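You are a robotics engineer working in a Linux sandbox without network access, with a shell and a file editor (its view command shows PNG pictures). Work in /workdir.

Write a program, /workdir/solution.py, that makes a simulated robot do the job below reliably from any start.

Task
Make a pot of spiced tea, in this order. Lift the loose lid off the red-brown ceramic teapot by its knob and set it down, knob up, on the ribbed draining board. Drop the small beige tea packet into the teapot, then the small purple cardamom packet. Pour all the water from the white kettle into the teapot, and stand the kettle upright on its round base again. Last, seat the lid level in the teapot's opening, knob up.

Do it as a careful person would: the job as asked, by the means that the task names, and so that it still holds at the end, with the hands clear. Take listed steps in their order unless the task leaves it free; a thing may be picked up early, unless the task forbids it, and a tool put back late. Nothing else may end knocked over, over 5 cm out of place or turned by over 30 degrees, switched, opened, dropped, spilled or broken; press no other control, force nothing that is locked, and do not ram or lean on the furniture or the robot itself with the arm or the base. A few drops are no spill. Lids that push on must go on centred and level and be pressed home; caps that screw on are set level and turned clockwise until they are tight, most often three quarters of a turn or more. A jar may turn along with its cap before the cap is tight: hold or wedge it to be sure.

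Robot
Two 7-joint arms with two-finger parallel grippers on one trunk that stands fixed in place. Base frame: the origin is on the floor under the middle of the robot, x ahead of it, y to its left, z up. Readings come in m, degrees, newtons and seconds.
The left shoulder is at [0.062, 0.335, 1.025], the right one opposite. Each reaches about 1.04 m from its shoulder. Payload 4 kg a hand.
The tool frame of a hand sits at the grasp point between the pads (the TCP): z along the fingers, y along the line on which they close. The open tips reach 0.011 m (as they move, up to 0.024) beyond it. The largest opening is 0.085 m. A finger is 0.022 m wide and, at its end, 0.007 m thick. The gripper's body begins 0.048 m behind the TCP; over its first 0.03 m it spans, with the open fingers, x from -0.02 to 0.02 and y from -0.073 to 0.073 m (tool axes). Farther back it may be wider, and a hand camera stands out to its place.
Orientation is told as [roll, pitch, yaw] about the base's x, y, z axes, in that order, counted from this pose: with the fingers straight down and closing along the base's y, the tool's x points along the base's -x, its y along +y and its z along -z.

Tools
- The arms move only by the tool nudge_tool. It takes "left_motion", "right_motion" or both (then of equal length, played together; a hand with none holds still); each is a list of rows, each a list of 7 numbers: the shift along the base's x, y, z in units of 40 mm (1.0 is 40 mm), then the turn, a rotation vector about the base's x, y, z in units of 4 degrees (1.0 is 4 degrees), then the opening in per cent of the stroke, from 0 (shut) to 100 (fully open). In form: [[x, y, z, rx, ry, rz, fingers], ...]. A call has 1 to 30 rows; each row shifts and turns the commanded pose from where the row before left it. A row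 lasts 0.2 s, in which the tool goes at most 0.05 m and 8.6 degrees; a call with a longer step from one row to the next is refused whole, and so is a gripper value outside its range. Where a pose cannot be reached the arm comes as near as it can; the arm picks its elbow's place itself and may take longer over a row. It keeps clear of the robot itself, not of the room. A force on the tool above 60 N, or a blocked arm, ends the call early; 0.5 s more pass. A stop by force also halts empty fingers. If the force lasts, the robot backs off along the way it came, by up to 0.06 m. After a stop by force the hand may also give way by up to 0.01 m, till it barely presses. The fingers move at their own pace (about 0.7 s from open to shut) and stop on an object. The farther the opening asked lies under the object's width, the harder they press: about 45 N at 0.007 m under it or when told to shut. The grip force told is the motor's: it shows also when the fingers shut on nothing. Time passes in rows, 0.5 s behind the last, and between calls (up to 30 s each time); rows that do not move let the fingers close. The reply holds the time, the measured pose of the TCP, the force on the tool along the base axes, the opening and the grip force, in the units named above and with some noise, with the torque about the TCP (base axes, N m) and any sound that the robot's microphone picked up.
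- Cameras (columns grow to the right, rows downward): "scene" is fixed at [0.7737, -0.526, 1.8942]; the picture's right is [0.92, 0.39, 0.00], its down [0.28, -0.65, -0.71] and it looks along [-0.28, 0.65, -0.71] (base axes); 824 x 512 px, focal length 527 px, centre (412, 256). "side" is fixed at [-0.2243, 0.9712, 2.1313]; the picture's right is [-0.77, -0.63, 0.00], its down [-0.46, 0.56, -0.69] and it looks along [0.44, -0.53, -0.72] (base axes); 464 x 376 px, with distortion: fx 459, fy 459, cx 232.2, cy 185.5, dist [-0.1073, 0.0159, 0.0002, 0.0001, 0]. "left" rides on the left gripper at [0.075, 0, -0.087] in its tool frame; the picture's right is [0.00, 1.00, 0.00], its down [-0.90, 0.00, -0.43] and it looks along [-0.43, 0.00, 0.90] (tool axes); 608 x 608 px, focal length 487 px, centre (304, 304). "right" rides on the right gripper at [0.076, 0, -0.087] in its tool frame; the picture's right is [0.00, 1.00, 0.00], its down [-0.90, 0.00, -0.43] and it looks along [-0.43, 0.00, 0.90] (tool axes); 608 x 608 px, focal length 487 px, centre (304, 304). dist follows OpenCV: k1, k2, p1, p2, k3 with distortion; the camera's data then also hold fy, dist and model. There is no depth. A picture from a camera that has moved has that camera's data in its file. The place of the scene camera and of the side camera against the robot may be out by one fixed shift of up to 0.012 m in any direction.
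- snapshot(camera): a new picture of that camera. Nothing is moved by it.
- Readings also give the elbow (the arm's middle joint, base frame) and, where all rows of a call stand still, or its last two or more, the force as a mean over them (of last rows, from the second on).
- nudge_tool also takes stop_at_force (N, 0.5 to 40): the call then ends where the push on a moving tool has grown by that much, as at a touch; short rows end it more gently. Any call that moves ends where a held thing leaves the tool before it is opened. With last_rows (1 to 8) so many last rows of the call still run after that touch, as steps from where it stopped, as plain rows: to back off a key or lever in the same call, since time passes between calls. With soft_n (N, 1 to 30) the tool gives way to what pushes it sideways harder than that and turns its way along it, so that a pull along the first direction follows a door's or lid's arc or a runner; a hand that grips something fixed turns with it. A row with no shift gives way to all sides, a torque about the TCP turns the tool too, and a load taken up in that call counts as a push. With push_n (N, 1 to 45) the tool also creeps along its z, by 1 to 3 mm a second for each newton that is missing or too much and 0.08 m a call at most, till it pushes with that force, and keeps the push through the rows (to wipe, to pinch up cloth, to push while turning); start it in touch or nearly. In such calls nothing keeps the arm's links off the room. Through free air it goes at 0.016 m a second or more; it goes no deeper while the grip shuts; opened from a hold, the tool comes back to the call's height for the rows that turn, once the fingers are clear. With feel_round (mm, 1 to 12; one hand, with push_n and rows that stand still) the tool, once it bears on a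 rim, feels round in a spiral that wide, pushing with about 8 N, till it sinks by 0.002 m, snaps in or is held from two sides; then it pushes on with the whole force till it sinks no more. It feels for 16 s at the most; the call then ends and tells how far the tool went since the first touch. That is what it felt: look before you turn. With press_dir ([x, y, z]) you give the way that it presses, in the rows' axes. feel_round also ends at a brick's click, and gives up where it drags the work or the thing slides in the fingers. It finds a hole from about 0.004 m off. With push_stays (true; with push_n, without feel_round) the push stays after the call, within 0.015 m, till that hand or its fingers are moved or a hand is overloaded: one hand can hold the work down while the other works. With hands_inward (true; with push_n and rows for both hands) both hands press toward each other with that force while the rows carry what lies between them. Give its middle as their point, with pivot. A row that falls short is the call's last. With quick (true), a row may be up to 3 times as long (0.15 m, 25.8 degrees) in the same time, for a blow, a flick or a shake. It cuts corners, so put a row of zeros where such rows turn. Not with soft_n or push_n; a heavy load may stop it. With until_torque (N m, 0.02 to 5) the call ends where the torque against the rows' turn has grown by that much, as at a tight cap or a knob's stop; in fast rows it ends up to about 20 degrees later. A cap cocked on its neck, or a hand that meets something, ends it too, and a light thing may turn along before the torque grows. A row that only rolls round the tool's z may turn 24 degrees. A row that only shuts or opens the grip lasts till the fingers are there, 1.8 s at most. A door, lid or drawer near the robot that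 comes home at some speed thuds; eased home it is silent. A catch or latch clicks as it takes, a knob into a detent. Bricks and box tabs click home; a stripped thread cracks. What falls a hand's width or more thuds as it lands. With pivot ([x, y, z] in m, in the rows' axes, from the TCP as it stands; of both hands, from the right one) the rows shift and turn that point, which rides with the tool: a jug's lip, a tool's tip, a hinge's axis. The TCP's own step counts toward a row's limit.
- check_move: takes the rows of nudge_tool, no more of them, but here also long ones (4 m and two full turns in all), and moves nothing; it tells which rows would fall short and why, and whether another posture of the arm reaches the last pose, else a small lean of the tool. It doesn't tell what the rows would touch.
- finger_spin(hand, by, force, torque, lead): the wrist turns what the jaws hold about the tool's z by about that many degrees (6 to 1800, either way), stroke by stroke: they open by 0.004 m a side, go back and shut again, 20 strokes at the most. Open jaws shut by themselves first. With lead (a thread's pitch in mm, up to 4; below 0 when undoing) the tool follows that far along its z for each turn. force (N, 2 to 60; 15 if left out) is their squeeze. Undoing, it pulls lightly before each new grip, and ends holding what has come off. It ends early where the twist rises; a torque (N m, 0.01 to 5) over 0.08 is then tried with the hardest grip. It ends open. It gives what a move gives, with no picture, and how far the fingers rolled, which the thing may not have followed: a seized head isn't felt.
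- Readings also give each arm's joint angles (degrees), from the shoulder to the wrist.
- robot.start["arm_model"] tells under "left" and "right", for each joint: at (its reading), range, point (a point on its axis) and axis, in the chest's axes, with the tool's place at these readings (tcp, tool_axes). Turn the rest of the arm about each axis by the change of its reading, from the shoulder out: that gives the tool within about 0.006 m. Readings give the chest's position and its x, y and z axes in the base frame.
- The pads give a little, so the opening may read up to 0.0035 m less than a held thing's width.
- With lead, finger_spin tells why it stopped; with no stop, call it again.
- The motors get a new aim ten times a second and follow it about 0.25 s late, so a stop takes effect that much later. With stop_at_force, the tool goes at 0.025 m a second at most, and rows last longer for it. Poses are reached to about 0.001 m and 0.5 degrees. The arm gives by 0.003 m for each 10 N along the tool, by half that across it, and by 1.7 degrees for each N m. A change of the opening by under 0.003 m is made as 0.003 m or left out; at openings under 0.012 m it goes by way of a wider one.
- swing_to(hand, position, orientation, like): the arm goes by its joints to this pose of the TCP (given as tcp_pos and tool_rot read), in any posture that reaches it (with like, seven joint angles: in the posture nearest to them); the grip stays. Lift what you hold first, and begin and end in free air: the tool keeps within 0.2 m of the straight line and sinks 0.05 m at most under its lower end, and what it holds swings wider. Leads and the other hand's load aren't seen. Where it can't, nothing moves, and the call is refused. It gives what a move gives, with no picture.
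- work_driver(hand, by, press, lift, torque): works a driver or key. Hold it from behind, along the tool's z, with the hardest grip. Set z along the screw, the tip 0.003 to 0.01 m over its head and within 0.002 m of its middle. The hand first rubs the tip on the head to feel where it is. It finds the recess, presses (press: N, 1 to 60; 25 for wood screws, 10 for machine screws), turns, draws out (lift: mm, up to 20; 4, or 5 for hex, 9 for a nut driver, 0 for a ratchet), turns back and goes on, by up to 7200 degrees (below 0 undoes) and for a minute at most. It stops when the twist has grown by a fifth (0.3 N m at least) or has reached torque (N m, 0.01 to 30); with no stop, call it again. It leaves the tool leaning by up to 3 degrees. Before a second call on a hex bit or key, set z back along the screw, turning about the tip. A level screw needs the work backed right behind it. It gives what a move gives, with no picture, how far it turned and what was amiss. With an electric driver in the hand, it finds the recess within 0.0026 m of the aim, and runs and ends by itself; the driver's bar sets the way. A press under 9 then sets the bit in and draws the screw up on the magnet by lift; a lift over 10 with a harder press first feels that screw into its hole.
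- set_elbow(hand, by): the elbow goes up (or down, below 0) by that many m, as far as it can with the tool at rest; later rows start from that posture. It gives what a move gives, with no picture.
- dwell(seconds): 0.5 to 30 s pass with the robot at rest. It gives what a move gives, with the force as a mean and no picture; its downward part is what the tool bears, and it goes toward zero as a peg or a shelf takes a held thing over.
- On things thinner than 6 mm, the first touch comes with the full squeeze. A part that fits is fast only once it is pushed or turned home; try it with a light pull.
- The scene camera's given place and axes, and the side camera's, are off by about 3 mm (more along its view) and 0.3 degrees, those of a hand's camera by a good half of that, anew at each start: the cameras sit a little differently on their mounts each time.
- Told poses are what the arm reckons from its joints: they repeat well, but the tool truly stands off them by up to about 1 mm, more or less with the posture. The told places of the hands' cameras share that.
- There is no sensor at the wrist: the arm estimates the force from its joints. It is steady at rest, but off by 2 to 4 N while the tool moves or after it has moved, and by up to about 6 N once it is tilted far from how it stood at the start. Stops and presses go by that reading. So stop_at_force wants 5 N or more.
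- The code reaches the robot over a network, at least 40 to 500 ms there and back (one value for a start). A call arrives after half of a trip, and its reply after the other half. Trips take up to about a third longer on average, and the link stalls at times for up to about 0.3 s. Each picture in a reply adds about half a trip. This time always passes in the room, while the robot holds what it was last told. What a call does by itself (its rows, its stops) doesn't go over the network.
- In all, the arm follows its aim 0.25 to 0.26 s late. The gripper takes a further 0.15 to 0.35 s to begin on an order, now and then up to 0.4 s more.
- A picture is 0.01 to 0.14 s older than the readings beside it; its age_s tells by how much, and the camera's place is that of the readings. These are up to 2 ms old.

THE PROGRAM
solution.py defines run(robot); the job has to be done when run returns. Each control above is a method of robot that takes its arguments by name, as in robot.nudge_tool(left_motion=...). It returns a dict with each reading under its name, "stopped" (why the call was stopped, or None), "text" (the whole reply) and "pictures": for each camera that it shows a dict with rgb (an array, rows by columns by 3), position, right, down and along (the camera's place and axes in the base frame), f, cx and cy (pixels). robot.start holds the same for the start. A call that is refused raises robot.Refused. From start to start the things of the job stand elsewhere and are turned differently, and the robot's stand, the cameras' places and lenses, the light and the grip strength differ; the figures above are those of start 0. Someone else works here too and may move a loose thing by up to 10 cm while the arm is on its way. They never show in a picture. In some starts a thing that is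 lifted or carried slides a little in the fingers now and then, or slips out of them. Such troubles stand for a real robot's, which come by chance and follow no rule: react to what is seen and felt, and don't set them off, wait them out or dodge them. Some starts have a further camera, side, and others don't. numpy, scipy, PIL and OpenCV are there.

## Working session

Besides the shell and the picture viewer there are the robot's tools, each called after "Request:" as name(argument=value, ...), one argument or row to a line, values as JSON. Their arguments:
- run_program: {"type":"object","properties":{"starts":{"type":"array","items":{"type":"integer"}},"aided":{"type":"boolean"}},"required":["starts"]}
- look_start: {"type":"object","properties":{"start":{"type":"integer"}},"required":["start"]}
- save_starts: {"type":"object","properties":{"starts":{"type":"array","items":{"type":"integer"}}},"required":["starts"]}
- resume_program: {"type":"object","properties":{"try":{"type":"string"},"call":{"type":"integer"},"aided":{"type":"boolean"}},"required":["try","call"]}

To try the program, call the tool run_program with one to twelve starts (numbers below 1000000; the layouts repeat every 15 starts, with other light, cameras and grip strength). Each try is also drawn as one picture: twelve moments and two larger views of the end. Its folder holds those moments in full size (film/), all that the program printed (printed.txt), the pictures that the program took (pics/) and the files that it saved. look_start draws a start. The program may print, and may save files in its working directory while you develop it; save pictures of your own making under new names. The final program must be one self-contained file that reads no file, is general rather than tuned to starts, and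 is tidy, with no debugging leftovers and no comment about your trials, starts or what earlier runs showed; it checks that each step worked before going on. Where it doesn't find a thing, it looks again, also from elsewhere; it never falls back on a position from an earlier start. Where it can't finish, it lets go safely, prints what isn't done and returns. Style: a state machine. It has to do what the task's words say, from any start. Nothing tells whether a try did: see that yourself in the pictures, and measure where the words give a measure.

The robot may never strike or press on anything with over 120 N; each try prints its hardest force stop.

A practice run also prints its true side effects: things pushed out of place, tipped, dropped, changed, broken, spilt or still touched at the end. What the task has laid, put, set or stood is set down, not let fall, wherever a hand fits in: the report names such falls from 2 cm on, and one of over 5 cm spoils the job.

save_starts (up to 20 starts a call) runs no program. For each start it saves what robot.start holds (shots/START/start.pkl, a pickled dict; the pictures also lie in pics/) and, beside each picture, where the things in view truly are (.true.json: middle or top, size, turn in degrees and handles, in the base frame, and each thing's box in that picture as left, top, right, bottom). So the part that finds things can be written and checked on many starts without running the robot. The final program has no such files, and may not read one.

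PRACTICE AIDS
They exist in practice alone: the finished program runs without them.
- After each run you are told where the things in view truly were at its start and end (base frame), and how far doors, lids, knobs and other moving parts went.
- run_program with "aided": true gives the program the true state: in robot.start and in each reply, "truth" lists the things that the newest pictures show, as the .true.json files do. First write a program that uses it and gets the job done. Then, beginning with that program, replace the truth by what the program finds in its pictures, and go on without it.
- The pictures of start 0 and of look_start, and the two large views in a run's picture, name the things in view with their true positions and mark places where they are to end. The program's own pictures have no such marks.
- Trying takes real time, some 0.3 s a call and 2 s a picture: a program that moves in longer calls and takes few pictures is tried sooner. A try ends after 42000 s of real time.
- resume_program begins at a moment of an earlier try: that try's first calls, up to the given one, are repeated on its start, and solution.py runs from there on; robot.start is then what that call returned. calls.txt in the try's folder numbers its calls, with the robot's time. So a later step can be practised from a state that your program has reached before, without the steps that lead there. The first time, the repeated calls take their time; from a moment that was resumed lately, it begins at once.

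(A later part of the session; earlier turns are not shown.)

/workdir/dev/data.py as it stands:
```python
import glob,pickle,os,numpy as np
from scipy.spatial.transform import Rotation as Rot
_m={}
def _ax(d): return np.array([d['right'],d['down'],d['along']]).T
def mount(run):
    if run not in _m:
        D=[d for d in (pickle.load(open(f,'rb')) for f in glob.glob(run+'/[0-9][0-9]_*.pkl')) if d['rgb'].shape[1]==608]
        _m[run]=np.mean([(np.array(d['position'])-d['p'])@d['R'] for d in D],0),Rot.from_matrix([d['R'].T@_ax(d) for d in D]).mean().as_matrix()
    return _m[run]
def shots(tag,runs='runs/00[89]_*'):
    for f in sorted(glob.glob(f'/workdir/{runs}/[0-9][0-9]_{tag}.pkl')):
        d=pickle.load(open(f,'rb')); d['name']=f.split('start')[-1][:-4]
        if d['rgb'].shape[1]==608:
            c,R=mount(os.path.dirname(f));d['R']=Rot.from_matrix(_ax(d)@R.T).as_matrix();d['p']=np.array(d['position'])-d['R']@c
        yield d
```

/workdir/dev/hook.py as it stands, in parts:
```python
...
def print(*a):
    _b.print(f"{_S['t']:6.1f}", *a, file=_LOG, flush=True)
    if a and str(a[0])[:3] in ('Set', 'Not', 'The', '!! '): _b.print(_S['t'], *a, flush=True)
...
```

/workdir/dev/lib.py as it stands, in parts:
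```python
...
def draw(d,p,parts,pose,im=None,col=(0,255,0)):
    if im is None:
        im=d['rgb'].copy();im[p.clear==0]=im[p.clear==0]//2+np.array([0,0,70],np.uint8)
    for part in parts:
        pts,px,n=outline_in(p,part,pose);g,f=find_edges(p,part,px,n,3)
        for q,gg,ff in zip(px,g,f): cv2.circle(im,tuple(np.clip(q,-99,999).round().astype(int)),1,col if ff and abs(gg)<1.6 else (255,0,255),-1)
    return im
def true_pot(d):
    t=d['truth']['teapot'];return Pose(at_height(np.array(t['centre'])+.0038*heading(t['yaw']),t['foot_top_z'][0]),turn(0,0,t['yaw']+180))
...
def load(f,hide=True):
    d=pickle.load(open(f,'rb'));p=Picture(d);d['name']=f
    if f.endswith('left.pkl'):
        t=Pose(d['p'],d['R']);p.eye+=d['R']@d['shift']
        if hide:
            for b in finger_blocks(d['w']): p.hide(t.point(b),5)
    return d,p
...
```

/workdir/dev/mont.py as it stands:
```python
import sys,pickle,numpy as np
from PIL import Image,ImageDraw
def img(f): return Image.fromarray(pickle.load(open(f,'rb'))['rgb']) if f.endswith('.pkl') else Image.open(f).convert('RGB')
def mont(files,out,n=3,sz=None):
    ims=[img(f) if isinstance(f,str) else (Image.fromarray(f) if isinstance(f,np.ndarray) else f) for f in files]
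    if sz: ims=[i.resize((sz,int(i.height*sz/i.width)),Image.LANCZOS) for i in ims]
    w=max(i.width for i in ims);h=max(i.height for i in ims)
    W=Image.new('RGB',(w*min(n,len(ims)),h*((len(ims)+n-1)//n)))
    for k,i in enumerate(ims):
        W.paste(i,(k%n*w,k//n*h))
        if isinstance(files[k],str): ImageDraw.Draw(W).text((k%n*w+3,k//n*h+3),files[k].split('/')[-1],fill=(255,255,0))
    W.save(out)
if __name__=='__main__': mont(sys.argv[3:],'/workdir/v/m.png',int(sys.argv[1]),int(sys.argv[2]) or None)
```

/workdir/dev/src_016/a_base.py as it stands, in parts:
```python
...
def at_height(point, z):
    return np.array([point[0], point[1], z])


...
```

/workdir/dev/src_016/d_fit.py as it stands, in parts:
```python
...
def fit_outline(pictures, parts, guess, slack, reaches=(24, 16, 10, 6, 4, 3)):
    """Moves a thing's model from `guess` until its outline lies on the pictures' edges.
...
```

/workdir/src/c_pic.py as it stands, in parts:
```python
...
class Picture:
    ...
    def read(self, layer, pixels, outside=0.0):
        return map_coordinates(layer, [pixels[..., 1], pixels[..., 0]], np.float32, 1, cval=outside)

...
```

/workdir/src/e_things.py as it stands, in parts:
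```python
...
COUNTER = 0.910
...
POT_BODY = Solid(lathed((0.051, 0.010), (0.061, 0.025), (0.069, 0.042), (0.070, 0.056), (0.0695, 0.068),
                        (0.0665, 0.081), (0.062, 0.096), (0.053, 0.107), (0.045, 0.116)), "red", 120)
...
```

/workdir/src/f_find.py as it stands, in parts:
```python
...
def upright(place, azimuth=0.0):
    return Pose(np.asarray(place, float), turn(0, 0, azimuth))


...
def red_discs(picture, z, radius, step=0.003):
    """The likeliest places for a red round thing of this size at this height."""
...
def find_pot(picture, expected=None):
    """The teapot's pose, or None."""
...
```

```bash
cd /workdir; cat src/g_arm.py src/h_job.py
```

```text
# ---------------------------------------------------------------------------- the arm

SHOULDER = np.array([0.062, 0.335, 1.025])
WRIST_BEHIND = 0.309
STROKE = 0.085
CAMERA = np.array([0.075, 0.0, -0.087])
ABOVE_FINGERS = np.array([-0.235, 0.0, 0.972])  # the camera's line of sight that the fingers leave free
LEVEL_HAND_POSTURE = [-36, 19, -39, 107, 95, 33, -101]
TRAVEL_HEIGHT = COUNTER + 0.25


class Setback(Exception):
    """A step did not work."""


def tip_reach(width):
    """How far the finger tips stand beyond the TCP at this opening."""
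    return 0.024 - 0.057 * (1 - np.sqrt(1 - (width / 0.114 - 0.1045) ** 2))


def finger_pads(width):
    """The dark pads and the pale plates that carry them, in the tool's frame."""
    tip, parts = tip_reach(width) - 0.0013, []
    corner = ring(0.0048, 0.0, 0, 90, 5)[:, :2] + (0.0059, tip - 0.0048)
    face = np.vstack([corner, [(0.0107, tip - 0.037)]])
    for side in (1, -1):
        front, back, outside = side * (width / 2 + np.array([0.0, 0.0016, 0.0068]))
        parts.append(Solid(np.vstack([box((x, -x), (front, back), [z]) for x, z in face]), "dark", 60))
        parts.append(Solid(box([0.0107], (back, outside), (tip - 0.037, tip - 0.0024)), "light", 50))
    return parts


def finger_blocks(width):
    """Each finger and its knuckle as convex blocks, in the tool's frame."""
    tip, half = tip_reach(width), width / 2
    finger = box((-0.012, 0.012), (half, half + 0.009), (tip, tip - 0.04))
    knuckle = np.vstack([box((-0.019, 0.019), (half + 0.002, half + 0.022), [tip - 0.044]),
                         box((-0.02, 0.02), (0.012, 0.073), [-0.051])])
    return [block * (1, side, 1) for block in (finger, knuckle) for side in (1, -1)]


def wrist_distance(pose):
    return np.linalg.norm(pose.backed(WRIST_BEHIND).place - SHOULDER)


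def within_reach(pose):
    return 0.27 < wrist_distance(pose) < 0.715


def drawn_in(pose):
    """The pose, shifted level toward the shoulder until the arm reaches it."""
    inward = unit(at_height(SHOULDER - pose.backed(WRIST_BEHIND).place, 0.0))
    for distance in np.arange(0.0, 0.2, 0.01):
        if wrist_distance(pose.shifted(distance * inward)) < 0.71:
            break
    return pose.shifted(distance * inward)


def overhead(pose):
    return drawn_in(Pose(at_height(pose.place, max(pose.place[2], TRAVEL_HEIGHT)), pose.axes))


def elbow_up_posture(pose):
    """Rough joint angles for a pose with the fingers more or less down."""
    bearing = azimuth_of(pose.backed(WRIST_BEHIND).place - SHOULDER)
    roll = wrapped(bearing - azimuth_of(pose.axes[:, 1]) - 90.0)
    return [-bearing, 20, 0, 90, 0, 70, roll]


def viewing(target, distance, azimuth=0.0, lean=15.0):
    """The hand's pose for a clear picture of `target`."""
    axes = hand_axes(azimuth, lean)
    return Pose(target - axes @ (CAMERA + distance * ABOVE_FINGERS), axes)


class Arm:
    """The left arm, its gripper and the cameras."""

    def __init__(self, robot):
        self.robot = robot
        self.camera_shift = np.zeros(3)
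        self.fixed_cameras = [name for name in ("scene", "side") if name in robot.start["pictures"]]
        self._note(robot.start)
        self.opening = min(self.width, STROKE)

    def _note(self, reply):
        axes = Rotation.from_euler("xyz", reply["left_tool_rot"], degrees=True).as_matrix() @ FINGERS_DOWN
        self.pose = Pose(np.array(reply["left_tcp_pos"], float), axes)
        self.width = reply["left_width"]
        self.grip_force = reply["left_grip_force"]

    def _call(self, control, **arguments):
        try:
            reply = getattr(self.robot, control)(**arguments)
        except self.robot.Refused as refusal:
            raise Setback(f"{control} was refused: {refusal}") from refusal
        if "left_tcp_pos" in reply:
            self._note(reply)
        return reply

    def _nudge(self, stops, **options):
        """One row to each stop; returns why the call was stopped, or None."""
        rows = [[*(b.place - a.place) / 0.04, *turn_between(a.axes, b.axes) / 4, 100 * self.opening / STROKE]
                for a, b in zip([self.pose, *stops], stops)]
        return self._call("nudge_tool", left_motion=np.array(rows).tolist(), **options)["stopped"]

    def _stops(self, poses, pace, spin):
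        stops = []
        for a, b in zip([self.pose, *poses], poses):
            shift, rotation = b.place - a.place, turn_between(a.axes, b.axes)
            count = int(max(np.linalg.norm(shift) / pace, np.linalg.norm(rotation) / spin) + 0.999) or 1
            stops += [Pose(a.place + share * shift, turn(*share * rotation) @ a.axes)
                      for share in np.arange(1, count + 1) / count]
        return stops

    def _expect(self, pose, stopped):
        if stopped:
            raise Setback(stopped)
        if np.linalg.norm(self.pose.place - pose.place) > 0.008 or \
                np.linalg.norm(turn_between(self.pose.axes, pose.axes)) > 4:
            raise Setback("the arm fell short of a pose")

    def move(self, *poses, pace=0.03, spin=7.0):
        """Goes through the poses on straight lines, by at most `pace` and `spin` a row."""
        stops = self._stops(poses, pace, spin)
        for first in range(0, len(stops), 30):
            batch = stops[first:first + 30]
            self._expect(batch[-1], self._nudge(batch))

    def feel(self, pose, force, pace=0.002):
        """Creeps toward a pose until it meets that force; returns the distance left."""
        self._nudge(self._stops([pose], pace, 2.0)[:30], stop_at_force=force)
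        return np.linalg.norm(self.pose.place - pose.place)

    def rise(self):
        if self.pose.place[2] < TRAVEL_HEIGHT - 0.02:
            self.move(overhead(self.pose))

    def travel(self, pose, posture=None):
        """Rises above the things on the counter, swings over by the joints and comes down to the pose."""
        self.rise()
        high = overhead(pose)
        orientation = Rotation.from_matrix(high.axes @ FINGERS_DOWN).as_euler("xyz", degrees=True)
        reply = self._call("swing_to", hand="left", position=high.place.tolist(), orientation=orientation.tolist(),
                           like=[float(angle) for angle in posture or elbow_up_posture(high)])
        self._expect(high, reply["stopped"])
        if high.place[2] > pose.place[2]:
            self.move(drawn_in(pose))

    def grip(self, opening):
        self.opening = float(np.clip(opening, 0.0, STROKE))
        self._nudge([self.pose])

    def dwell(self, seconds):
        self._call("dwell", seconds=seconds)

    def picture(self, camera="left"):
        picture = Picture(self._call("snapshot", camera=camera)["pictures"][camera])
        if camera == "left":
            picture.eye += self.pose.axes @ self.camera_shift
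        return picture

    def look(self):
        """A picture from the hand with the fingers left out."""
        picture = self.picture()
        for block in finger_blocks(self.width):
            picture.hide(self.pose.point(block))
        return picture

    def calibrate(self):
        """Finds how the hand's camera sits on its mount from where it sees the open fingers."""
        fit = fit_outline([self.picture()], finger_pads(self.width), self.pose, (0.003, 0.003, 0.003, 0, 0, 0))
        if fit.support > 0.7:
            self.camera_shift -= self.pose.local(fit.pose.place)
        return fit.support > 0.7


# ---------------------------------------------------------------------------- grips and paths

LID_GRIP = Pose(np.array([0.0, 0.0, 0.0495]), hand_axes(0))
PACKET_LEAN = 25.0
DROP_TILT = 60.0  # steep enough for the opening, flat enough not to land on its edge
HANDLE_GRIP = Pose(HANDLE_BAR, turn(0, -3, 0) @ hand_axes(90, 66)).backed(-0.005)

# Tilt of the kettle, height of its lip over the rim, and how far the lip stays short of the middle.
POUR_PATH = np.array([(15, 0.235, 0.040), (30, 0.170, 0.030), (45, 0.115, 0.020), (55, 0.080, 0.016),
                      (60, 0.068, 0.015), (70, 0.035, 0.014), (80, 0.013, 0.013), (90, 0.005, 0.012),
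                      (108, 0.005, 0.008)])

# The tilts between two looks at the hold, and the turn for each row.
POUR_STAGES = (((30, 45, 50), 4.0), ((55, 60), 1.5), ((60, 63, 66, 69), 0.61), ((72, 75, 78), 0.61),
               ((81, 84), 0.61), ((87, 90), 0.61), ((93, 96), 0.61), ((99, 102, 105, 108), 0.61))

OVERVIEWS = {
    "counter": viewing(np.array([0.48, 0.42, COUNTER]), 0.48, 0, 35),
    "board": viewing(np.array([0.62, 0.08, COUNTER]), 0.51, 0, 38),
    "near board": viewing(np.array([0.42, 0.15, COUNTER]), 0.45, 0, 22),
    "far counter": viewing(np.array([0.55, 0.55, COUNTER]), 0.50, 35, 38),
    "near counter": viewing(np.array([0.30, 0.45, COUNTER]), 0.42, 0, 12),
}
WALL_VIEWS = [viewing(np.array([0.48, 0.42, 1.33]), 0.0, azimuth, 72) for azimuth in (40, 60, 20)]


def packet_grip(packet, level, azimuth):
    """The tool's pose on a packet, from the side nearest to `azimuth`, and the packet's width there."""
    short_side = azimuth_of(packet.axes[:, 0])
    quarters = round(wrapped(azimuth - short_side) / 90)
    azimuth, width = short_side + 90 * quarters, PACKET_SIDES[1 - quarters % 2]
    tips = at_height(packet.place, level + 0.0066) - 0.006 * heading(azimuth)
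    return Pose(tips, hand_axes(azimuth, PACKET_LEAN)).backed(tip_reach(width)), width


def dipping(mouth, hold, depth):
    """The tool's pose that tilts the held packet and dips its lower edge into the middle of `mouth`."""
    face = hold.axes[:, 2]
    axes = hand_axes(-90, np.degrees(np.arctan2(face[0], -face[2])) - DROP_TILT)
    corners = hold.point(PACKET) @ axes.T
    middle = (corners.min(axis=0) + corners.max(axis=0)) / 2
    return Pose(mouth - at_height(middle, corners[:, 2].min() + depth), axes)


def hand_flanks(width):
    """Points on the outer sides of the open hand, in the tool's frame."""
    flank = spaced(np.array([[0, width / 2 + 0.017, 0.02], [0, width / 2 + 0.025, -0.03], [0, 0.073, -0.05],
                             [-0.02, 0.073, -0.08], [-0.04, 0.03, -0.16]]), 16)[0]
    return np.vstack([flank, flank * (1, -1, 1)])


def likely_holds(width):
    """Ways in which the kettle may hang in the hand: slid, twisted, and sagging so that it parts the jaws."""
    sag = np.clip(1600 * (width - 0.0226), 0.0, 12.0)
    twists = ((0, -sag, 0), (-5, -sag, 4), (-5, -sag, -4), (0, 0, 0), (-6, 0, 2), (-7, 0, -3))
    holds = [HANDLE_GRIP.inverse().then(Pose(HANDLE_BAR - turn(*twist) @ HANDLE_BAR, turn(*twist))) for twist in twists]
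    return [hold.shifted([-0.002, 0.001, slide]) for hold in holds for slide in (-0.012, -0.006, 0.0, 0.006, 0.012)]


def pouring(pot, azimuth, tilt):
    """The kettle's pose when it is tilted toward `azimuth` with its lip over the teapot."""
    height, short = (np.interp(tilt, POUR_PATH[:, 0], POUR_PATH[:, column]) for column in (1, 2))
    axes = turn(0, 0, azimuth + 180) @ turn(0, -tilt, 0)
    return Pose(pot.point([0, 0, RIM + height]) - short * heading(azimuth) - axes @ KETTLE_LIP, axes)


def pouring_side(pot):
    """The direction in which to pour: easy for the arm, and not over the teapot's spout."""
    def awkwardness(azimuth):
        distances = [wrist_distance(pouring(pot, azimuth, tilt).then(HANDLE_GRIP)) for tilt in POUR_PATH[:, 0]]
        off_spout = abs(wrapped(2 * (azimuth - azimuth_of(pot.axes[:, 0])))) / 2
        return abs(azimuth - 62) + 1.5 * max(0, 15 - off_spout) + 1000 * max(0, 0.30 - min(distances))
    return min(range(20, 95, 5), key=awkwardness)


def way_out(seat):
    """Poses that take the kettle from its base toward the robot, under the cupboard and past the toaster."""
    homeward = unit(at_height(-seat.place, 0.0))
    return [seat.shifted(out * homeward + up * UP) for out, up in ((0.0, 0.055), (0.13, 0.13), (0.24, 0.175))]
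```

```bash
cd /workdir; cat src/i_job.py
```

```text
# ---------------------------------------------------------------------------- the job


class State(Enum):
    SURVEY = "look round"
    GRASP_LID = "take the lid by its knob"
    PARK_LID = "set the lid on the draining board"
    CHECK_PARKED_LID = "check the lid on the draining board"
    GRASP_PACKET = "take a packet"
    DROP_PACKET = "drop the packet into the teapot"
    CHECK_PACKET = "check the packet in the teapot"
    GRASP_KETTLE = "take the kettle"
    POUR = "pour the water"
    STAND_KETTLE = "stand the kettle on its base"
    CHECK_KETTLE = "check the kettle on its base"
    CHECK_WATER = "check the water in the teapot"
    SEAT_LID = "seat the lid in the teapot"
    CHECK_SEATED_LID = "check the lid in the teapot"
    WITHDRAW = "take the hand away"


class Goal(NamedTuple):
    words: str
    thing: str
    grasp: State
    carry: State


LID_OFF = Goal("the lid set down on the draining board", "lid", State.GRASP_LID, State.PARK_LID)
TEA_IN = Goal("the tea packet in the teapot", "beige", State.GRASP_PACKET, State.DROP_PACKET)
SPICE_IN = Goal("the cardamom packet in the teapot", "purple", State.GRASP_PACKET, State.DROP_PACKET)
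WATER_IN = Goal("the water poured into the teapot", "kettle", State.GRASP_KETTLE, State.POUR)
KETTLE_BACK = Goal("the kettle back on its base", "kettle", State.GRASP_KETTLE, State.STAND_KETTLE)
LID_ON = Goal("the lid seated in the teapot", "lid", State.GRASP_LID, State.SEAT_LID)

HELD_WIDTHS = {"lid": (0.014, 0.024), "beige": (0.044, 0.068), "purple": (0.044, 0.068), "kettle": (0.019, 0.036)}
TRIES_PER_STATE = 8


class Job:
    """The state machine: each State is a method that returns the next one or raises Setback."""

    def __init__(self, robot):
        self.arm = Arm(robot)
        self.goals = [LID_OFF, TEA_IN, SPICE_IN, WATER_IN, KETTLE_BACK, LID_ON]
        self.unseen = []         # goals that were worked through, but whose result no picture shows
        self.known = {}          # where each thing was last seen
        self.pot_afar = {}       # where each fixed camera saw the teapot at that time
        self.held = None         # the name of the thing in the hand
        self.hold = None         # its pose in the tool's frame
        self.seat = None         # the kettle's pose in the middle of its base
        self.side = None         # the azimuth toward which the kettle is tilted

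    def run(self):
        state, tries = State.SURVEY, Counter()
        while state:
            tries[state, len(self.goals)] += 1
            if tries[state, len(self.goals)] > TRIES_PER_STATE:
                self.give_up()
                break
            try:
                state = getattr(self, state.name.lower())()
            except Setback as setback:
                print(f"Setback while trying to {state.value}: {setback}")
                state = self.recover(state)
        for goal in self.unseen:
            print(f"Not confirmed by a picture: {goal.words}")
        for goal in self.goals:
            print(f"Not done: {goal.words}")
        if not self.goals and not self.unseen:
            print("The tea is made.")

    def due(self):
        """The state that the first open goal asks for."""
        if not self.goals:
            return State.WITHDRAW
        return self.goals[0].carry if self.held else self.goals[0].grasp

    def goal_reached(self):
        self.goals.pop(0)
        return self.due()

    # ---- seeing

    def see(self, name, picture):
        """Looks for a thing in a picture."""
        if name == "ribs":
            return find_ribs(picture)
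        if name in ("beige", "purple"):
            return find_packet(picture, name)
        pot = find_pot(picture, self.known.get("teapot"))
        if name == "teapot":
            return pot
        if pot is None or pot_is_open(picture, pot):
            return find_lid(picture)
        return find_lid_on_pot(picture, pot) or find_lid(picture) or lid_seat(pot)

    def look(self):
        """A picture from the hand, in which a held lid or packet is measured and then left out."""
        picture = self.arm.look()
        if self.held:
            self.check_grip()
            part = LID_DISC if self.held == "lid" else Solid(PACKET, self.held)
            slack = (0.003, 0.002, 0.005, 3, 3, 0) if self.held == "lid" else (0.005, 0.005, 0.004, 6, 6, 6)
            fit = measure_held(picture, [part], self.carried(), self.arm.pose.place, slack)
            if fit.support > 0.6:
                self.hold = self.arm.pose.inverse().then(fit.pose)
            picture.hide(self.carried().point(part.points), 8)
        return picture

    def locate(self, name):
        """Where a thing is: where it was last seen, else where a search finds it."""
        if self.known.get(name) is None:
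            self.known[name] = self.search(name)
        if self.known[name] is None:
            raise Setback(f"{name}: found nowhere")
        return self.known[name]

    def search(self, name):
        first = "counter" if name == "teapot" or (name == "lid" and LID_OFF in self.goals) else "board"
        for view in sorted(OVERVIEWS, key=lambda view: view != first):
            self.arm.travel(OVERVIEWS[view])
            found = self.see(name, self.look())
            if found is not None:
                return found
        sightings = (self.see(name, self.arm.picture(camera)) for camera in self.arm.fixed_cameras)
        return next((found for found in sightings if found is not None), None)

    def confirm(self, name, picture, tolerance):
        """Takes a thing's place from a new picture; it has to be about where it was."""
        before, now = self.known[name], self.see(name, picture)
        self.known[name] = now
        if now is None:
            raise Setback(f"{name}: not where it was")
        if apart(before.place, now.place) > tolerance:
            raise Setback(f"{name}: moved by {apart(before.place, now.place):.3f} m")
        return now

    def look_into_pot(self):
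        self.arm.travel(viewing(self.locate("teapot").point([0, 0, RIM]), 0.24, -90))
        picture = self.look()
        self.confirm("teapot", picture, 0.05)
        return picture

    def check_pot_below(self):
        """Makes sure, with the hand close over it, that the teapot is still there."""
        if not pot_stands_at(self.look(), self.known["teapot"]):
            raise Setback("teapot: not under the hand")

    def pot_from_afar(self):
        """Where the fixed cameras see the teapot."""
        sightings = {}
        for camera in self.arm.fixed_cameras:
            picture = self.arm.picture(camera)
            if self.held:
                picture.hide(self.carried().point(KETTLE_BODY.points))
            sightings[camera] = find_pot(picture, self.pot_afar.get(camera, self.known["teapot"]))
        return {camera: pot for camera, pot in sightings.items() if pot is not None}

    def pot_has_moved(self):
        shifts = [apart(pot.place, self.pot_afar[camera].place)
                  for camera, pot in self.pot_from_afar().items() if camera in self.pot_afar]
        return min(shifts, default=0.0) > 0.012

    def look_at_kettle(self):
        self.arm.grip(STROKE)
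        for view in WALL_VIEWS:
            self.arm.travel(view, LEVEL_HAND_POSTURE)
            picture = self.look()
            kettle = self.seat and find_kettle([picture], [self.seat], lean=3)
            kettle = kettle or find_kettle([picture], search_kettle(picture), lean=3 if self.seat else 0)
            if kettle is not None:
                return kettle
        raise Setback("kettle: found nowhere")

    def measure_kettle(self):
        """Finds from its handle how the kettle hangs in the hand."""
        self.check_grip()
        picture, tool = self.arm.picture(), self.arm.pose
        fits = [measure_held(picture, HANDLE_CLOSE_UP, tool.then(hold), tool.place, (0.001, 0.004, 0.003, 3, 2, 3))
                for hold in [self.hold, *likely_holds(self.arm.width)]]
        fit = max(fits, key=lambda fit: fit.support)
        if fit.support > 0.6:
            self.hold = tool.inverse().then(fit.pose)

    # ---- handling

    def holding(self):
        low, high = HELD_WIDTHS.get(self.held, (0.0, 0.0))
        return low < self.arm.width < high and self.arm.grip_force > 2.0

    def check_grip(self):
        if not self.holding():
            raise Setback(f"{self.held}: not in the fingers")

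    def carried(self):
        """The held thing's pose."""
        return self.arm.pose.then(self.hold)

    def tool_for(self, pose):
        """The tool's pose that brings the held thing to `pose`."""
        return pose.then(self.hold.inverse())

    def take(self, name, grip, opening):
        """Goes the last way to `grip` and closes on the thing."""
        if self.arm.feel(grip, 20, pace=0.005) > 0.004 and self.arm.feel(grip, 20) > 0.004:
            raise Setback(f"{name}: something is in the way of the fingers")
        self.arm.grip(opening)
        self.held, self.hold = name, self.arm.pose.inverse().then(self.known.pop(name))
        self.check_grip()

    def lower_onto(self, pose, force):
        """Lowers the held thing until it bears; returns whether that is as low as `pose`."""
        self.arm.move(self.tool_for(pose.shifted(0.014 * UP)), pace=0.012)
        goal = self.tool_for(pose.shifted(-0.004 * UP))
        bears_low = self.arm.feel(goal, force) < 0.0065 or self.arm.feel(goal, force) < 0.009
        self.check_grip()
        return bears_low

    def release(self, opening):
        self.arm.grip(opening)
        self.held = None

    def clutter(self, but=None):
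        """Points on the loose things whose places are known."""
        shapes = {"teapot": np.vstack([POT_BODY.points, POT_SPOUT, POT_HANDLE, POT_SPOUT * (-1, 1, 1)]),
                  "lid": np.vstack([LID_DISC.points, LID_KNOB.points]), "beige": PACKET, "purple": PACKET}
        return np.vstack([np.zeros(3)] + [self.known[name].point(points) for name, points in shapes.items()
                                          if name != but and self.known.get(name) is not None])

    def free_spot(self):
        """A place well within the ribs, in easy reach and clear of the other things."""
        ribs, clutter = self.locate("ribs"), self.clutter()
        low, high = ribs.min(axis=0)[0], ribs.max(axis=0)[0]

        def merit(spot):
            room, depth = apart(clutter, spot).min(), depth_within(ribs, spot)
            return (min(room, 0.11) + 3 * min(room, 0.06) + 3 * min(depth, 0.06) + 0.2 * depth
                    - 0.05 * apart(spot, SHOULDER) - 2 * max(0, apart(spot, SHOULDER) - 0.58))
        return max(box(np.arange(low[0], high[0], 0.01), np.arange(low[1], high[1], 0.01), [BOARD]), key=merit)

    def set_on_ribs(self):
        """Sets the held lid or packet down on a free part of the draining board."""
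        name = self.held
        azimuth = azimuth_of(hand_axes(0) @ self.hold.axes[:, 0])
        places = (self.carried().place, self.free_spot() - 0.05 * heading(0))
        self.arm.move(*(drawn_in(self.tool_for(upright(at_height(place, COUNTER + RIM + 0.03), azimuth)))
                        for place in places))
        picture = self.look()
        for packet in {"beige", "purple"} - {name}:
            self.known[packet] = self.see(packet, picture) or self.known.get(packet)
        rest = upright(self.free_spot() + (0.0 if name == "lid" else PACKET_THICKNESS / 2) * UP, azimuth)
        self.arm.move(self.tool_for(rest.shifted(0.04 * UP)))
        self.look()
        if not self.lower_onto(rest, 8):
            self.known["beige"] = self.known["purple"] = None
            raise Setback(f"{name}: something lies under it")
        self.known[name] = self.carried()
        self.release(self.arm.width + 0.03)
        self.arm.move(drawn_in(self.arm.pose.backed(0.10)))

    def packet_side(self, name):
        """The azimuth from which the hand has the most room at a packet."""
        packet, ribs, clutter = self.known[name], self.locate("ribs"), self.clutter(but=name)

        def crowding(azimuth):
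            grip, width = packet_grip(packet, BOARD, azimuth)
            flanks = grip.point(hand_flanks(width))
            room = np.linalg.norm(flanks[:, None] - clutter, axis=2).min()
            overhang = np.mean([max(0.0, -depth_within(ribs, point)) for point in flanks])
            roll = abs(elbow_up_posture(grip)[6])
            return ((not within_reach(grip)) + (not within_reach(grip.backed(0.05))) + (roll > 150)
                    + 10 * max(0.0, 0.025 - room) + overhang + 1e-4 * roll)
        return min(azimuth_of(packet.axes[:, 0]) + np.arange(0, 360, 90), key=crowding)

    def level_under(self, packet):
        off_board = depth_within(self.known["ribs"], packet.place) < -0.045
        return COUNTER if off_board and packet.place[2] - PACKET_THICKNESS / 2 < BOARD - 0.0045 else BOARD

    def carry_kettle(self, poses, spin=4.0):
        self.arm.move(*map(self.tool_for, poses), pace=0.025, spin=spin)
        self.measure_kettle()

    def tilt_kettle(self, tilts, spin):
        self.carry_kettle([pouring(self.known["teapot"], self.side, tilt) for tilt in tilts], spin)

    def right_kettle(self):
        """Takes a tilted kettle back along the pouring path."""
        now = np.degrees(np.arccos(self.carried().axes[2, 2]))
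        if now > 25:
            self.tilt_kettle([tilt for tilt in POUR_PATH[::-1, 0] if tilt < now - 2], spin=3)

    # ---- the states

    def survey(self):
        self.arm.grip(STROKE)
        calibrated = False
        for view, names in (("board", ("ribs", "beige", "purple")), ("counter", ("teapot", "lid"))):
            self.arm.travel(OVERVIEWS[view])
            calibrated = calibrated or self.arm.calibrate()
            picture = self.look()
            self.known.update({name: self.see(name, picture) for name in names})
        for name in ("ribs", "beige", "purple", "teapot"):
            self.locate(name)
        return self.due()

    def grasp_lid(self):
        lid = upright(self.locate("lid").place)
        self.arm.grip(0.05)
        self.arm.travel(lid.then(LID_GRIP).backed(0.10))
        lid = upright(self.confirm("lid", self.look(), 0.03).place)
        self.arm.move(drawn_in(lid.then(LID_GRIP).backed(0.035)))
        lid = self.known["lid"] = upright(self.confirm("lid", self.look(), 0.008).place)
        self.take("lid", lid.then(LID_GRIP), 0.0)
        self.arm.move(drawn_in(self.arm.pose.backed(0.04)), pace=0.015)
        self.look()
        return self.due()

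    def park_lid(self):
        self.set_on_ribs()
        return State.CHECK_PARKED_LID

    def check_parked_lid(self):
        self.known["lid"] = find_lid(self.look())
        if depth_within(self.known["ribs"], self.locate("lid").place) < 0.0:
            return State.GRASP_LID
        return self.goal_reached()

    def grasp_packet(self):
        name = self.goals[0].thing
        packet = self.locate(name)
        side = self.packet_side(name)
        grip, width = packet_grip(packet, BOARD, side)
        self.arm.grip(width + 0.02)
        self.arm.travel(grip.backed(0.11).shifted(0.05 * UP))
        grip, _ = packet_grip(self.confirm(name, self.look(), 0.02), BOARD, side)
        self.arm.move(drawn_in(grip.backed(0.045)))
        packet = self.confirm(name, self.look(), 0.008)
        grip, seen_width = packet_grip(packet, self.level_under(packet), side)
        if seen_width != width:
            raise Setback(f"{name}: turned")
        self.take(name, grip, width - 0.003)
        self.arm.move(drawn_in(grip.backed(0.06)), pace=0.02)
        self.look()
        return self.due()

    def drop_packet(self):
        mouth = self.locate("teapot").point([0, 0, RIM])
        self.arm.travel(Pose(mouth + 0.145 * UP + 0.03 * heading(90), hand_axes(-90)))
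        mouth = self.confirm("teapot", self.look(), 0.03).point([0, 0, RIM])
        self.arm.move(dipping(mouth, self.hold, -0.025))
        self.check_pot_below()
        self.arm.move(dipping(mouth, self.hold, -0.012), pace=0.012)
        dipped = dipping(mouth, self.hold, 0.012)
        if self.arm.feel(dipped, 8, pace=0.005) > 0.006 and self.arm.feel(dipped, 8) > 0.006:
            raise Setback("the packet does not go into the opening")
        self.check_grip()
        self.release(self.arm.width + 0.015)
        self.arm.move(self.arm.pose.shifted(0.05 * UP))
        return State.CHECK_PACKET

    def check_packet(self):
        name = self.goals[0].thing
        if not packet_in_pot(self.look_into_pot(), self.known["teapot"], name):
            self.known[name] = self.search(name)
            if self.known[name] is not None:
                return State.GRASP_PACKET
            self.unseen.append(self.goals[0])
            self.look_into_pot()
        self.pot_afar = self.pot_from_afar()
        return self.goal_reached()

    def grasp_kettle(self):
        kettle = self.look_at_kettle()
        self.arm.grip(0.047)
        self.arm.travel(kettle.then(HANDLE_GRIP).backed(0.10), LEVEL_HAND_POSTURE)
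        self.known["kettle"] = near = find_kettle([self.look()], [kettle])
        if near is None or apart(near.place, kettle.place) > 0.012:
            raise Setback("kettle: not where it was")
        grip = near.then(HANDLE_GRIP)
        self.arm.move(grip.backed(0.04), pace=0.02)
        self.take("kettle", grip, 0.0)
        self.seat = self.seat or near
        self.arm.move(grip.shifted(0.05 * UP), pace=0.008)
        self.measure_kettle()
        return self.due()

    def pour(self):
        self.right_kettle()
        height = self.carried().place[2]
        self.carry_kettle([pose for pose in way_out(self.seat) if pose.place[2] > height - 0.02])
        self.side = pouring_side(self.known["teapot"])
        self.tilt_kettle([15], spin=4.0)
        self.hold = HANDLE_GRIP.inverse()  # tilted further, the kettle's weight takes the sag out of the hold
        for tilts, spin in POUR_STAGES:
            if tilts[0] < 70 and self.pot_has_moved():
                print("The teapot has moved: the kettle goes back until the hand has seen it again.")
                return State.STAND_KETTLE
            self.tilt_kettle(tilts, spin)
        self.arm.dwell(2.0)
        self.check_grip()
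        return self.goal_reached()

    def stand_kettle(self):
        self.right_kettle()
        height = self.carried().place[2]
        self.carry_kettle([pose for pose in way_out(self.seat)[:0:-1] if pose.place[2] < height + 0.04])
        for height in (0.05, 0.025):
            self.carry_kettle([self.seat.shifted(height * UP)])
        self.lower_onto(self.seat, 15)
        self.release(0.047)
        self.arm.move(self.arm.pose.backed(0.10), pace=0.02)
        return State.CHECK_KETTLE

    def check_kettle(self):
        kettle = self.look_at_kettle()
        if apart(kettle.place, self.seat.place) > 0.009 or kettle.axes[2, 2] < np.cos(np.radians(2.5)):
            return State.GRASP_KETTLE
        return State.CHECK_WATER

    def check_water(self):
        wet = water_in_pot(self.look_into_pot(), self.known["teapot"])
        if WATER_IN in self.goals:
            self.pot_afar = self.pot_from_afar()
            return self.due()
        if not wet:
            self.unseen.append(WATER_IN)
        return self.goal_reached()

    def seat_lid(self):
        hover = lid_seat(self.locate("teapot")).shifted(0.085 * UP - 0.045 * heading(0))
        self.arm.move(drawn_in(self.tool_for(upright(at_height(self.arm.pose.place, hover.place[2])))),
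                      self.tool_for(hover))
        seat = lid_seat(self.confirm("teapot", self.look(), 0.025))
        self.arm.move(self.tool_for(seat.shifted(0.03 * UP)), pace=0.02)
        if not self.lower_onto(seat, 8):
            raise Setback("the lid does not go into the opening")
        self.check_pot_below()
        self.known["lid"] = seat
        self.release(0.05)
        self.arm.move(self.arm.pose.backed(0.10))
        return State.CHECK_SEATED_LID

    def check_seated_lid(self):
        self.arm.travel(lid_seat(self.locate("teapot")).then(LID_GRIP).backed(0.10))
        picture = self.look()
        pot = self.confirm("teapot", picture, 0.03)
        lid = find_lid_on_pot(picture, pot)
        if lid is None or apart(lid.place, pot.place) > 0.006:
            self.known["lid"] = None
            return State.GRASP_LID
        return self.goal_reached()

    def withdraw(self):
        self.arm.grip(STROKE)
        self.arm.travel(OVERVIEWS["near counter"])

    # ---- trouble

    def recover(self, state):
        """Gets the hand into free air and tells the state to go on with."""
        with suppress(Setback):
            self.arm.dwell(0.5)
            if not self.holding():
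                self.release(max(self.arm.opening, 0.047))
                self.arm.move(drawn_in(self.arm.pose.backed(0.08)), pace=0.02)
            elif self.held != "kettle":
                self.arm.move(drawn_in(self.arm.pose.shifted(0.03 * UP)), pace=0.015)
        if state is State.SURVEY or state.name.startswith("CHECK"):
            return state
        if state is State.DROP_PACKET and not self.held:
            return State.CHECK_PACKET
        if state is State.STAND_KETTLE:
            return state if self.held else State.CHECK_KETTLE
        return self.due()

    def give_up(self):
        """Sets down what the hand holds and takes the hand away."""
        for _ in range(TRIES_PER_STATE):
            try:
                if self.held == "kettle":
                    self.stand_kettle()
                elif self.held:
                    self.set_on_ribs()
                self.withdraw()
                return
            except Setback:
                self.recover(State.WITHDRAW)


def run(robot):
    Job(robot).run()
```

```bash
cd /workdir; grep "afar" runs/017_*/log.txt | cut -c1-200; cat dev/lib.py
```

```text
runs/017_start22/log.txt:  81.4    #17 afar {'scene': 'new', 'side': 'new'} of 2
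runs/017_start22/log.txt: 124.3    #27 afar {'scene': '[0.1 0.1]', 'side': '[ 0.5 -0.2]'} of 2
runs/017_start22/log.txt: 165.0    #34 afar {'scene': '[0.3 1.3]', 'side': '[1.6 2.3]'} of 2
runs/017_start22/log.txt: 169.7    #37 afar {'scene': '[0.1 0.7]', 'side': '[1.7 2.9]'} of 2
runs/017_start22/log.txt: 173.9    #40 afar {'scene': '[0.  0.7]', 'side': '[1.4 1.7]'} of 2
runs/017_start35/log.txt:  79.4    #17 afar {'scene': 'new', 'side': 'new'} of 2
runs/017_start35/log.txt: 131.3    #27 afar {'scene': '[-0.   0.1]', 'side': '[-0. -0.]'} of 2
runs/017_start35/log.txt: 171.9    #34 afar {'scene': '[-0.9  0.6]', 'side': '[ 0.2 -0.1]'} of 2
runs/017_start35/log.txt: 176.4    #37 afar {'scene': '[-0.9  0.5]', 'side': '[ 0.3 -0.2]'} of 2
runs/017_start35/log.txt: 180.1    #40 afar {'scene': '[-0.8  0. ]', 'side': '[ 0.2 -0.1]'} of 2
runs/017_start40/log.txt:  92.4    #17 afar {'scene': 'new', 'side': 'new'} of 2
runs/017_start40/log.txt: 145.3    #25 afar {'scene': '[-0.1  0. ]', 'side': '[-0.  0.]'} of 2
runs/017_start40/log.txt: 190.1    #32 afar {'scene': '[-0.3  0.5]', 'side': '[-1.3 -1.8]'} of 2
runs/017_start40/log.txt: 196.1    #35 afar {'scene': '[-0.5  0.6]', 'side': '[-1.  -1.8]'} of 2
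runs/017_start40/log.txt: 202.0    #38 afar {'scene': '[-0.5  0.5]', 'side': '[-1.1 -1.9]'} of 2
runs/017_start44/log.txt:  76.2    #17 afar {'scene': 'new', 'side': 'new'} of 2
runs/017_start44/log.txt: 109.6    #25 afar {'scene': '[ 0.1 -0.1]', 'side': '[-0.   0.6]'} of 2
runs/017_start44/log.txt: 150.8    #32 afar {'scene': '[0.  0.2]', 'side': '[-0.3 -1.2]'} of 2
runs/017_start44/log.txt: 156.5    #35 afar {'scene': '[0.1 0.2]', 'side': '[-1.1 -0.6]'} of 2
runs/017_start44/log.txt: 160.7    #38 afar {'scene': '[0.1 0.2]', 'side': '[-1.  -0.5]'} of 2
runs/017_start45/log.txt:  73.6    #17 afar {'scene': 'new', 'side': 'new'} of 2
runs/017_start45/log.txt: 123.6    #25 afar {'scene': '[-0.1  0.4]', 'side': '[-195.9  174.8]'} of 2
runs/017_start45/log.txt: 163.4    #32 afar {'scene': '[-0.6  0.2]', 'side': '[ 198.5 -179.2]'} of 2
runs/017_start45/log.txt: 167.8    #35 afar {'scene': '[-0.7  0.4]'} of 2
runs/017_start45/log.txt: 172.2    #38 afar {'scene': '[-0.6  0.8]'} of 2
runs/017_start46/log.txt:  99.2    #20 afar {'scene': 'new', 'side': 'new'} of 2
runs/017_start46/log.txt: 142.8    #28 afar {'scene': '[-0.   0.2]', 'side': '[ 0.2 -0.3]'} of 2
runs/017_start46/log.txt: 184.8    #35 afar {'scene': '[-0.1  0.5]', 'side': '[-0.2  0.3]'} of 2
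runs/017_start46/log.txt: 189.9    #38 afar {'scene': '[0.4 0.7]', 'side': '[-0.1  0.1]'} of 2
runs/017_start46/log.txt: 194.5    #41 afar {'scene': '[0.4 0.6]', 'side': '[0.1 0.2]'} of 2
import glob,sys,pickle
sys.path.insert(0,'/workdir/dev')
exec(''.join(open(f).read() for f in sorted(glob.glob('/workdir/src/[a-z]_*.py'))))
from data import shots
from mont import mont
np.set_printoptions(precision=1,suppress=True,linewidth=200)
def reach_(w): return .024-.057*(1-np.sqrt(1-(w/.114-.1045)**2))
def pic(d,hand=True):
    p=Picture(d)
    if hand and 'dist' not in d and d['rgb'].shape[1]==608:
        t=Pose(d['p'],d['R']);w=d['w'];r=reach_(w)
        for s in(1,-1):
            p.hide(t.point(np.vstack([box((-.012,.012),(s*w/2,s*(w/2+.009)),(r,r-.04)),])))
            p.hide(t.point(np.vstack([box((-.019,.019),(s*w/2,s*(w/2+.024)),(r-.04,)),box((-.02,.02),(s*.01,s*.073),(-.05,))])))
    return p
def draw(d,p,parts,pose,im=None,col=(0,255,0)):
    if im is None:
        im=d['rgb'].copy();im[p.clear==0]=im[p.clear==0]//2+np.array([0,0,70],np.uint8)
    for part in parts:
        pts,px,n=outline_in(p,part,pose);g,f=find_edges(p,part,px,n,3)
        for q,gg,ff in zip(px,g,f): cv2.circle(im,tuple(np.clip(q,-99,999).round().astype(int)),1,col if ff and abs(gg)<1.6 else (255,0,255),-1)
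    return im
def true_pot(d):
    t=d['truth']['teapot'];return Pose(at_height(np.array(t['centre'])+.0038*heading(t['yaw']),t['foot_top_z'][0]),turn(0,0,t['yaw']+180))
def true_kettle(d):
    t=d['truth']['kettle'];K=turn(0,0,t['yaw']);return Pose(np.array(t['centre'])-K@[.032,0,.098],K)
def true_lid(d):
    t=d['truth']['teapot lid'];return Pose(np.array(t['centre'])-UP*.02,np.eye(3))
def true_packet(d,n):
    t=d['truth'][n];return Pose(np.array(t['centre']),turn(0,0,t['yaw']))
PD=[-.0013,.0016,.0068,.037,.0048,.0107,0]
def pads(w):
    dr,t,T,L,c,X,dy=PD
    r=reach_(w)+dr;w=w+dy;out=[]
    for s in(1,-1):
        face=[(X,L)]+[(X-c+c*np.cos(a),c-c*np.sin(a)) for a in np.radians([0,22,45,68,90])]
        out.append(Solid(np.array([(sx*x,s*(w/2+y),r-z) for sx in(1,-1) for x,z in face for y in(0,t)]),'dark',60))
        out.append(Solid(box((X,),(s*(w/2+t),s*(w/2+T)),(r-L,r-c/2)),'light',50))
    return out
def calib(d):
    p=Picture(d);t=Pose(d['p'],d['R'])
    f=fit_outline([p],pads(d['w']),t,(.003,.003,.003,0,0,0),(24,16,10,6,4,3))
    return -t.local(f.pose.place),f
_c={}
def cpic(d,hand=True):
    s=d['name'].split('/')[0]
    if s not in _c:
        for e in shots('sboard'): _c[e['name'].split('/')[0]]=calib(e)[0]
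    d=dict(d);d['position']=np.array(d['position'])+d['R']@_c[s];return pic(d,hand)
def load(f,hide=True):
    d=pickle.load(open(f,'rb'));p=Picture(d);d['name']=f
    if f.endswith('left.pkl'):
        t=Pose(d['p'],d['R']);p.eye+=d['R']@d['shift']
        if hide:
            for b in finger_blocks(d['w']): p.hide(t.point(b),5)
    return d,p
KP={'kettle':[.032,0,.098]}
def kpoints(d):
    K=true_kettle(d)
    for n in('kettle lid','kettle switch'): KP[n]=K.local(d['truth'][n]['centre'])
def kpose(T):
    A=np.array([KP[n] for n in KP]);B=np.array([T[n]['centre'] for n in KP])
    R=Rotation.align_vectors(B-B.mean(0),A-A.mean(0))[0].as_matrix();P=Pose(B.mean(0)-R@A.mean(0),R)
    return P,np.abs(P.point(A)-B).max()
kpoints(pickle.load(open('/workdir/runs/014_start32/029_grasp_kettle_left.pkl','rb')))
```

```bash
cd /workdir; ls runs/017_start45/*side.pkl; cat > t43.py <<'E'
exec(open('dev/lib.py').read())
ims=[]
for f in sorted(glob.glob('runs/017_start45/*side.pkl')):
    d,p=load(f);T=true_pot(d)
    r=find_pot(p,T)
    im=draw(d,p,[POT_BODY],T)
    print(f,T.place*1000,None if r is None else (r.place-T.place)*1000)
    for g in [at_height(q,COUNTER) for q in red_discs(p,COUNTER+.06,.07)]+[T.place]:
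        F=fit_outline([p],[POT_BODY],upright(g),(0.02,0.02,0.001,0,0,0));print('   ',(F.pose.place-T.place)*1000,round(F.support,2),round(F.seen,2))
    if r is not None: draw(d,p,[POT_BODY],r,im,(255,255,0))
    ims.append(im)
from PIL import Image
Image.fromarray(np.vstack([np.hstack(ims[:3]),np.hstack(ims[2:5])])).save('v/a.png')
E
python3 t43.py
```

```text
runs/017_start45/017_check_packet_side.pkl
runs/017_start45/025_check_packet_side.pkl
runs/017_start45/032_pour_side.pkl
runs/017_start45/035_pour_side.pkl
runs/017_start45/038_pour_side.pkl
runs/017_start45/017_check_packet_side.pkl [396.  493.8 910. ] None
    [ 38.  -57.5   0. ] 0.42 1.0
    [-211.9  168.6    0. ] 0.42 1.0
    [  68.1 -414.2   -0. ] 0.16 1.0
    [ 35.6 -54.6   0. ] 0.4 1.0
runs/017_start45/025_check_packet_side.pkl [396.  493.8 910. ] [-201.7  167.9    0. ]
    [ 38.9 -59.2   0. ] 0.39 1.0
    [-201.7  167.9    0. ] 0.55 1.0
    [  67.8 -414.1   -0. ] 0.17 1.0
    [-2.9 -7.8 -0. ] 0.48 1.0
runs/017_start45/032_pour_side.pkl [396.  493.8 910. ] None
    [-16.9  28.1  -0. ] 0.31 1.0
    [  67.6 -413.5   -0. ] 0.16 1.0
    [-433.3  -81.4    0. ] 0.44 0.64
    [-16.7  27.7  -0. ] 0.31 1.0
runs/017_start45/035_pour_side.pkl [396.  493.8 910. ] None
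    [-401.8 -136.5   -0. ] 0.31 1.0
    [  67.4 -413.5   -0. ] 0.17 1.0
    [-384.2 -665.7   -0.1] 0.2 1.0
    [-18.1  20.9  -0. ] 0.1 1.0
runs/017_start45/038_pour_side.pkl [396.  493.8 910. ] None
    [-220.1  116.3   -0. ] 0.21 1.0
    [-429.3 -114.3    0. ] 0.34 0.68
    [  67.6 -413.5   -0. ] 0.17 1.0
    [-3.5 -3.7 -0. ] 0.39 1.0
```

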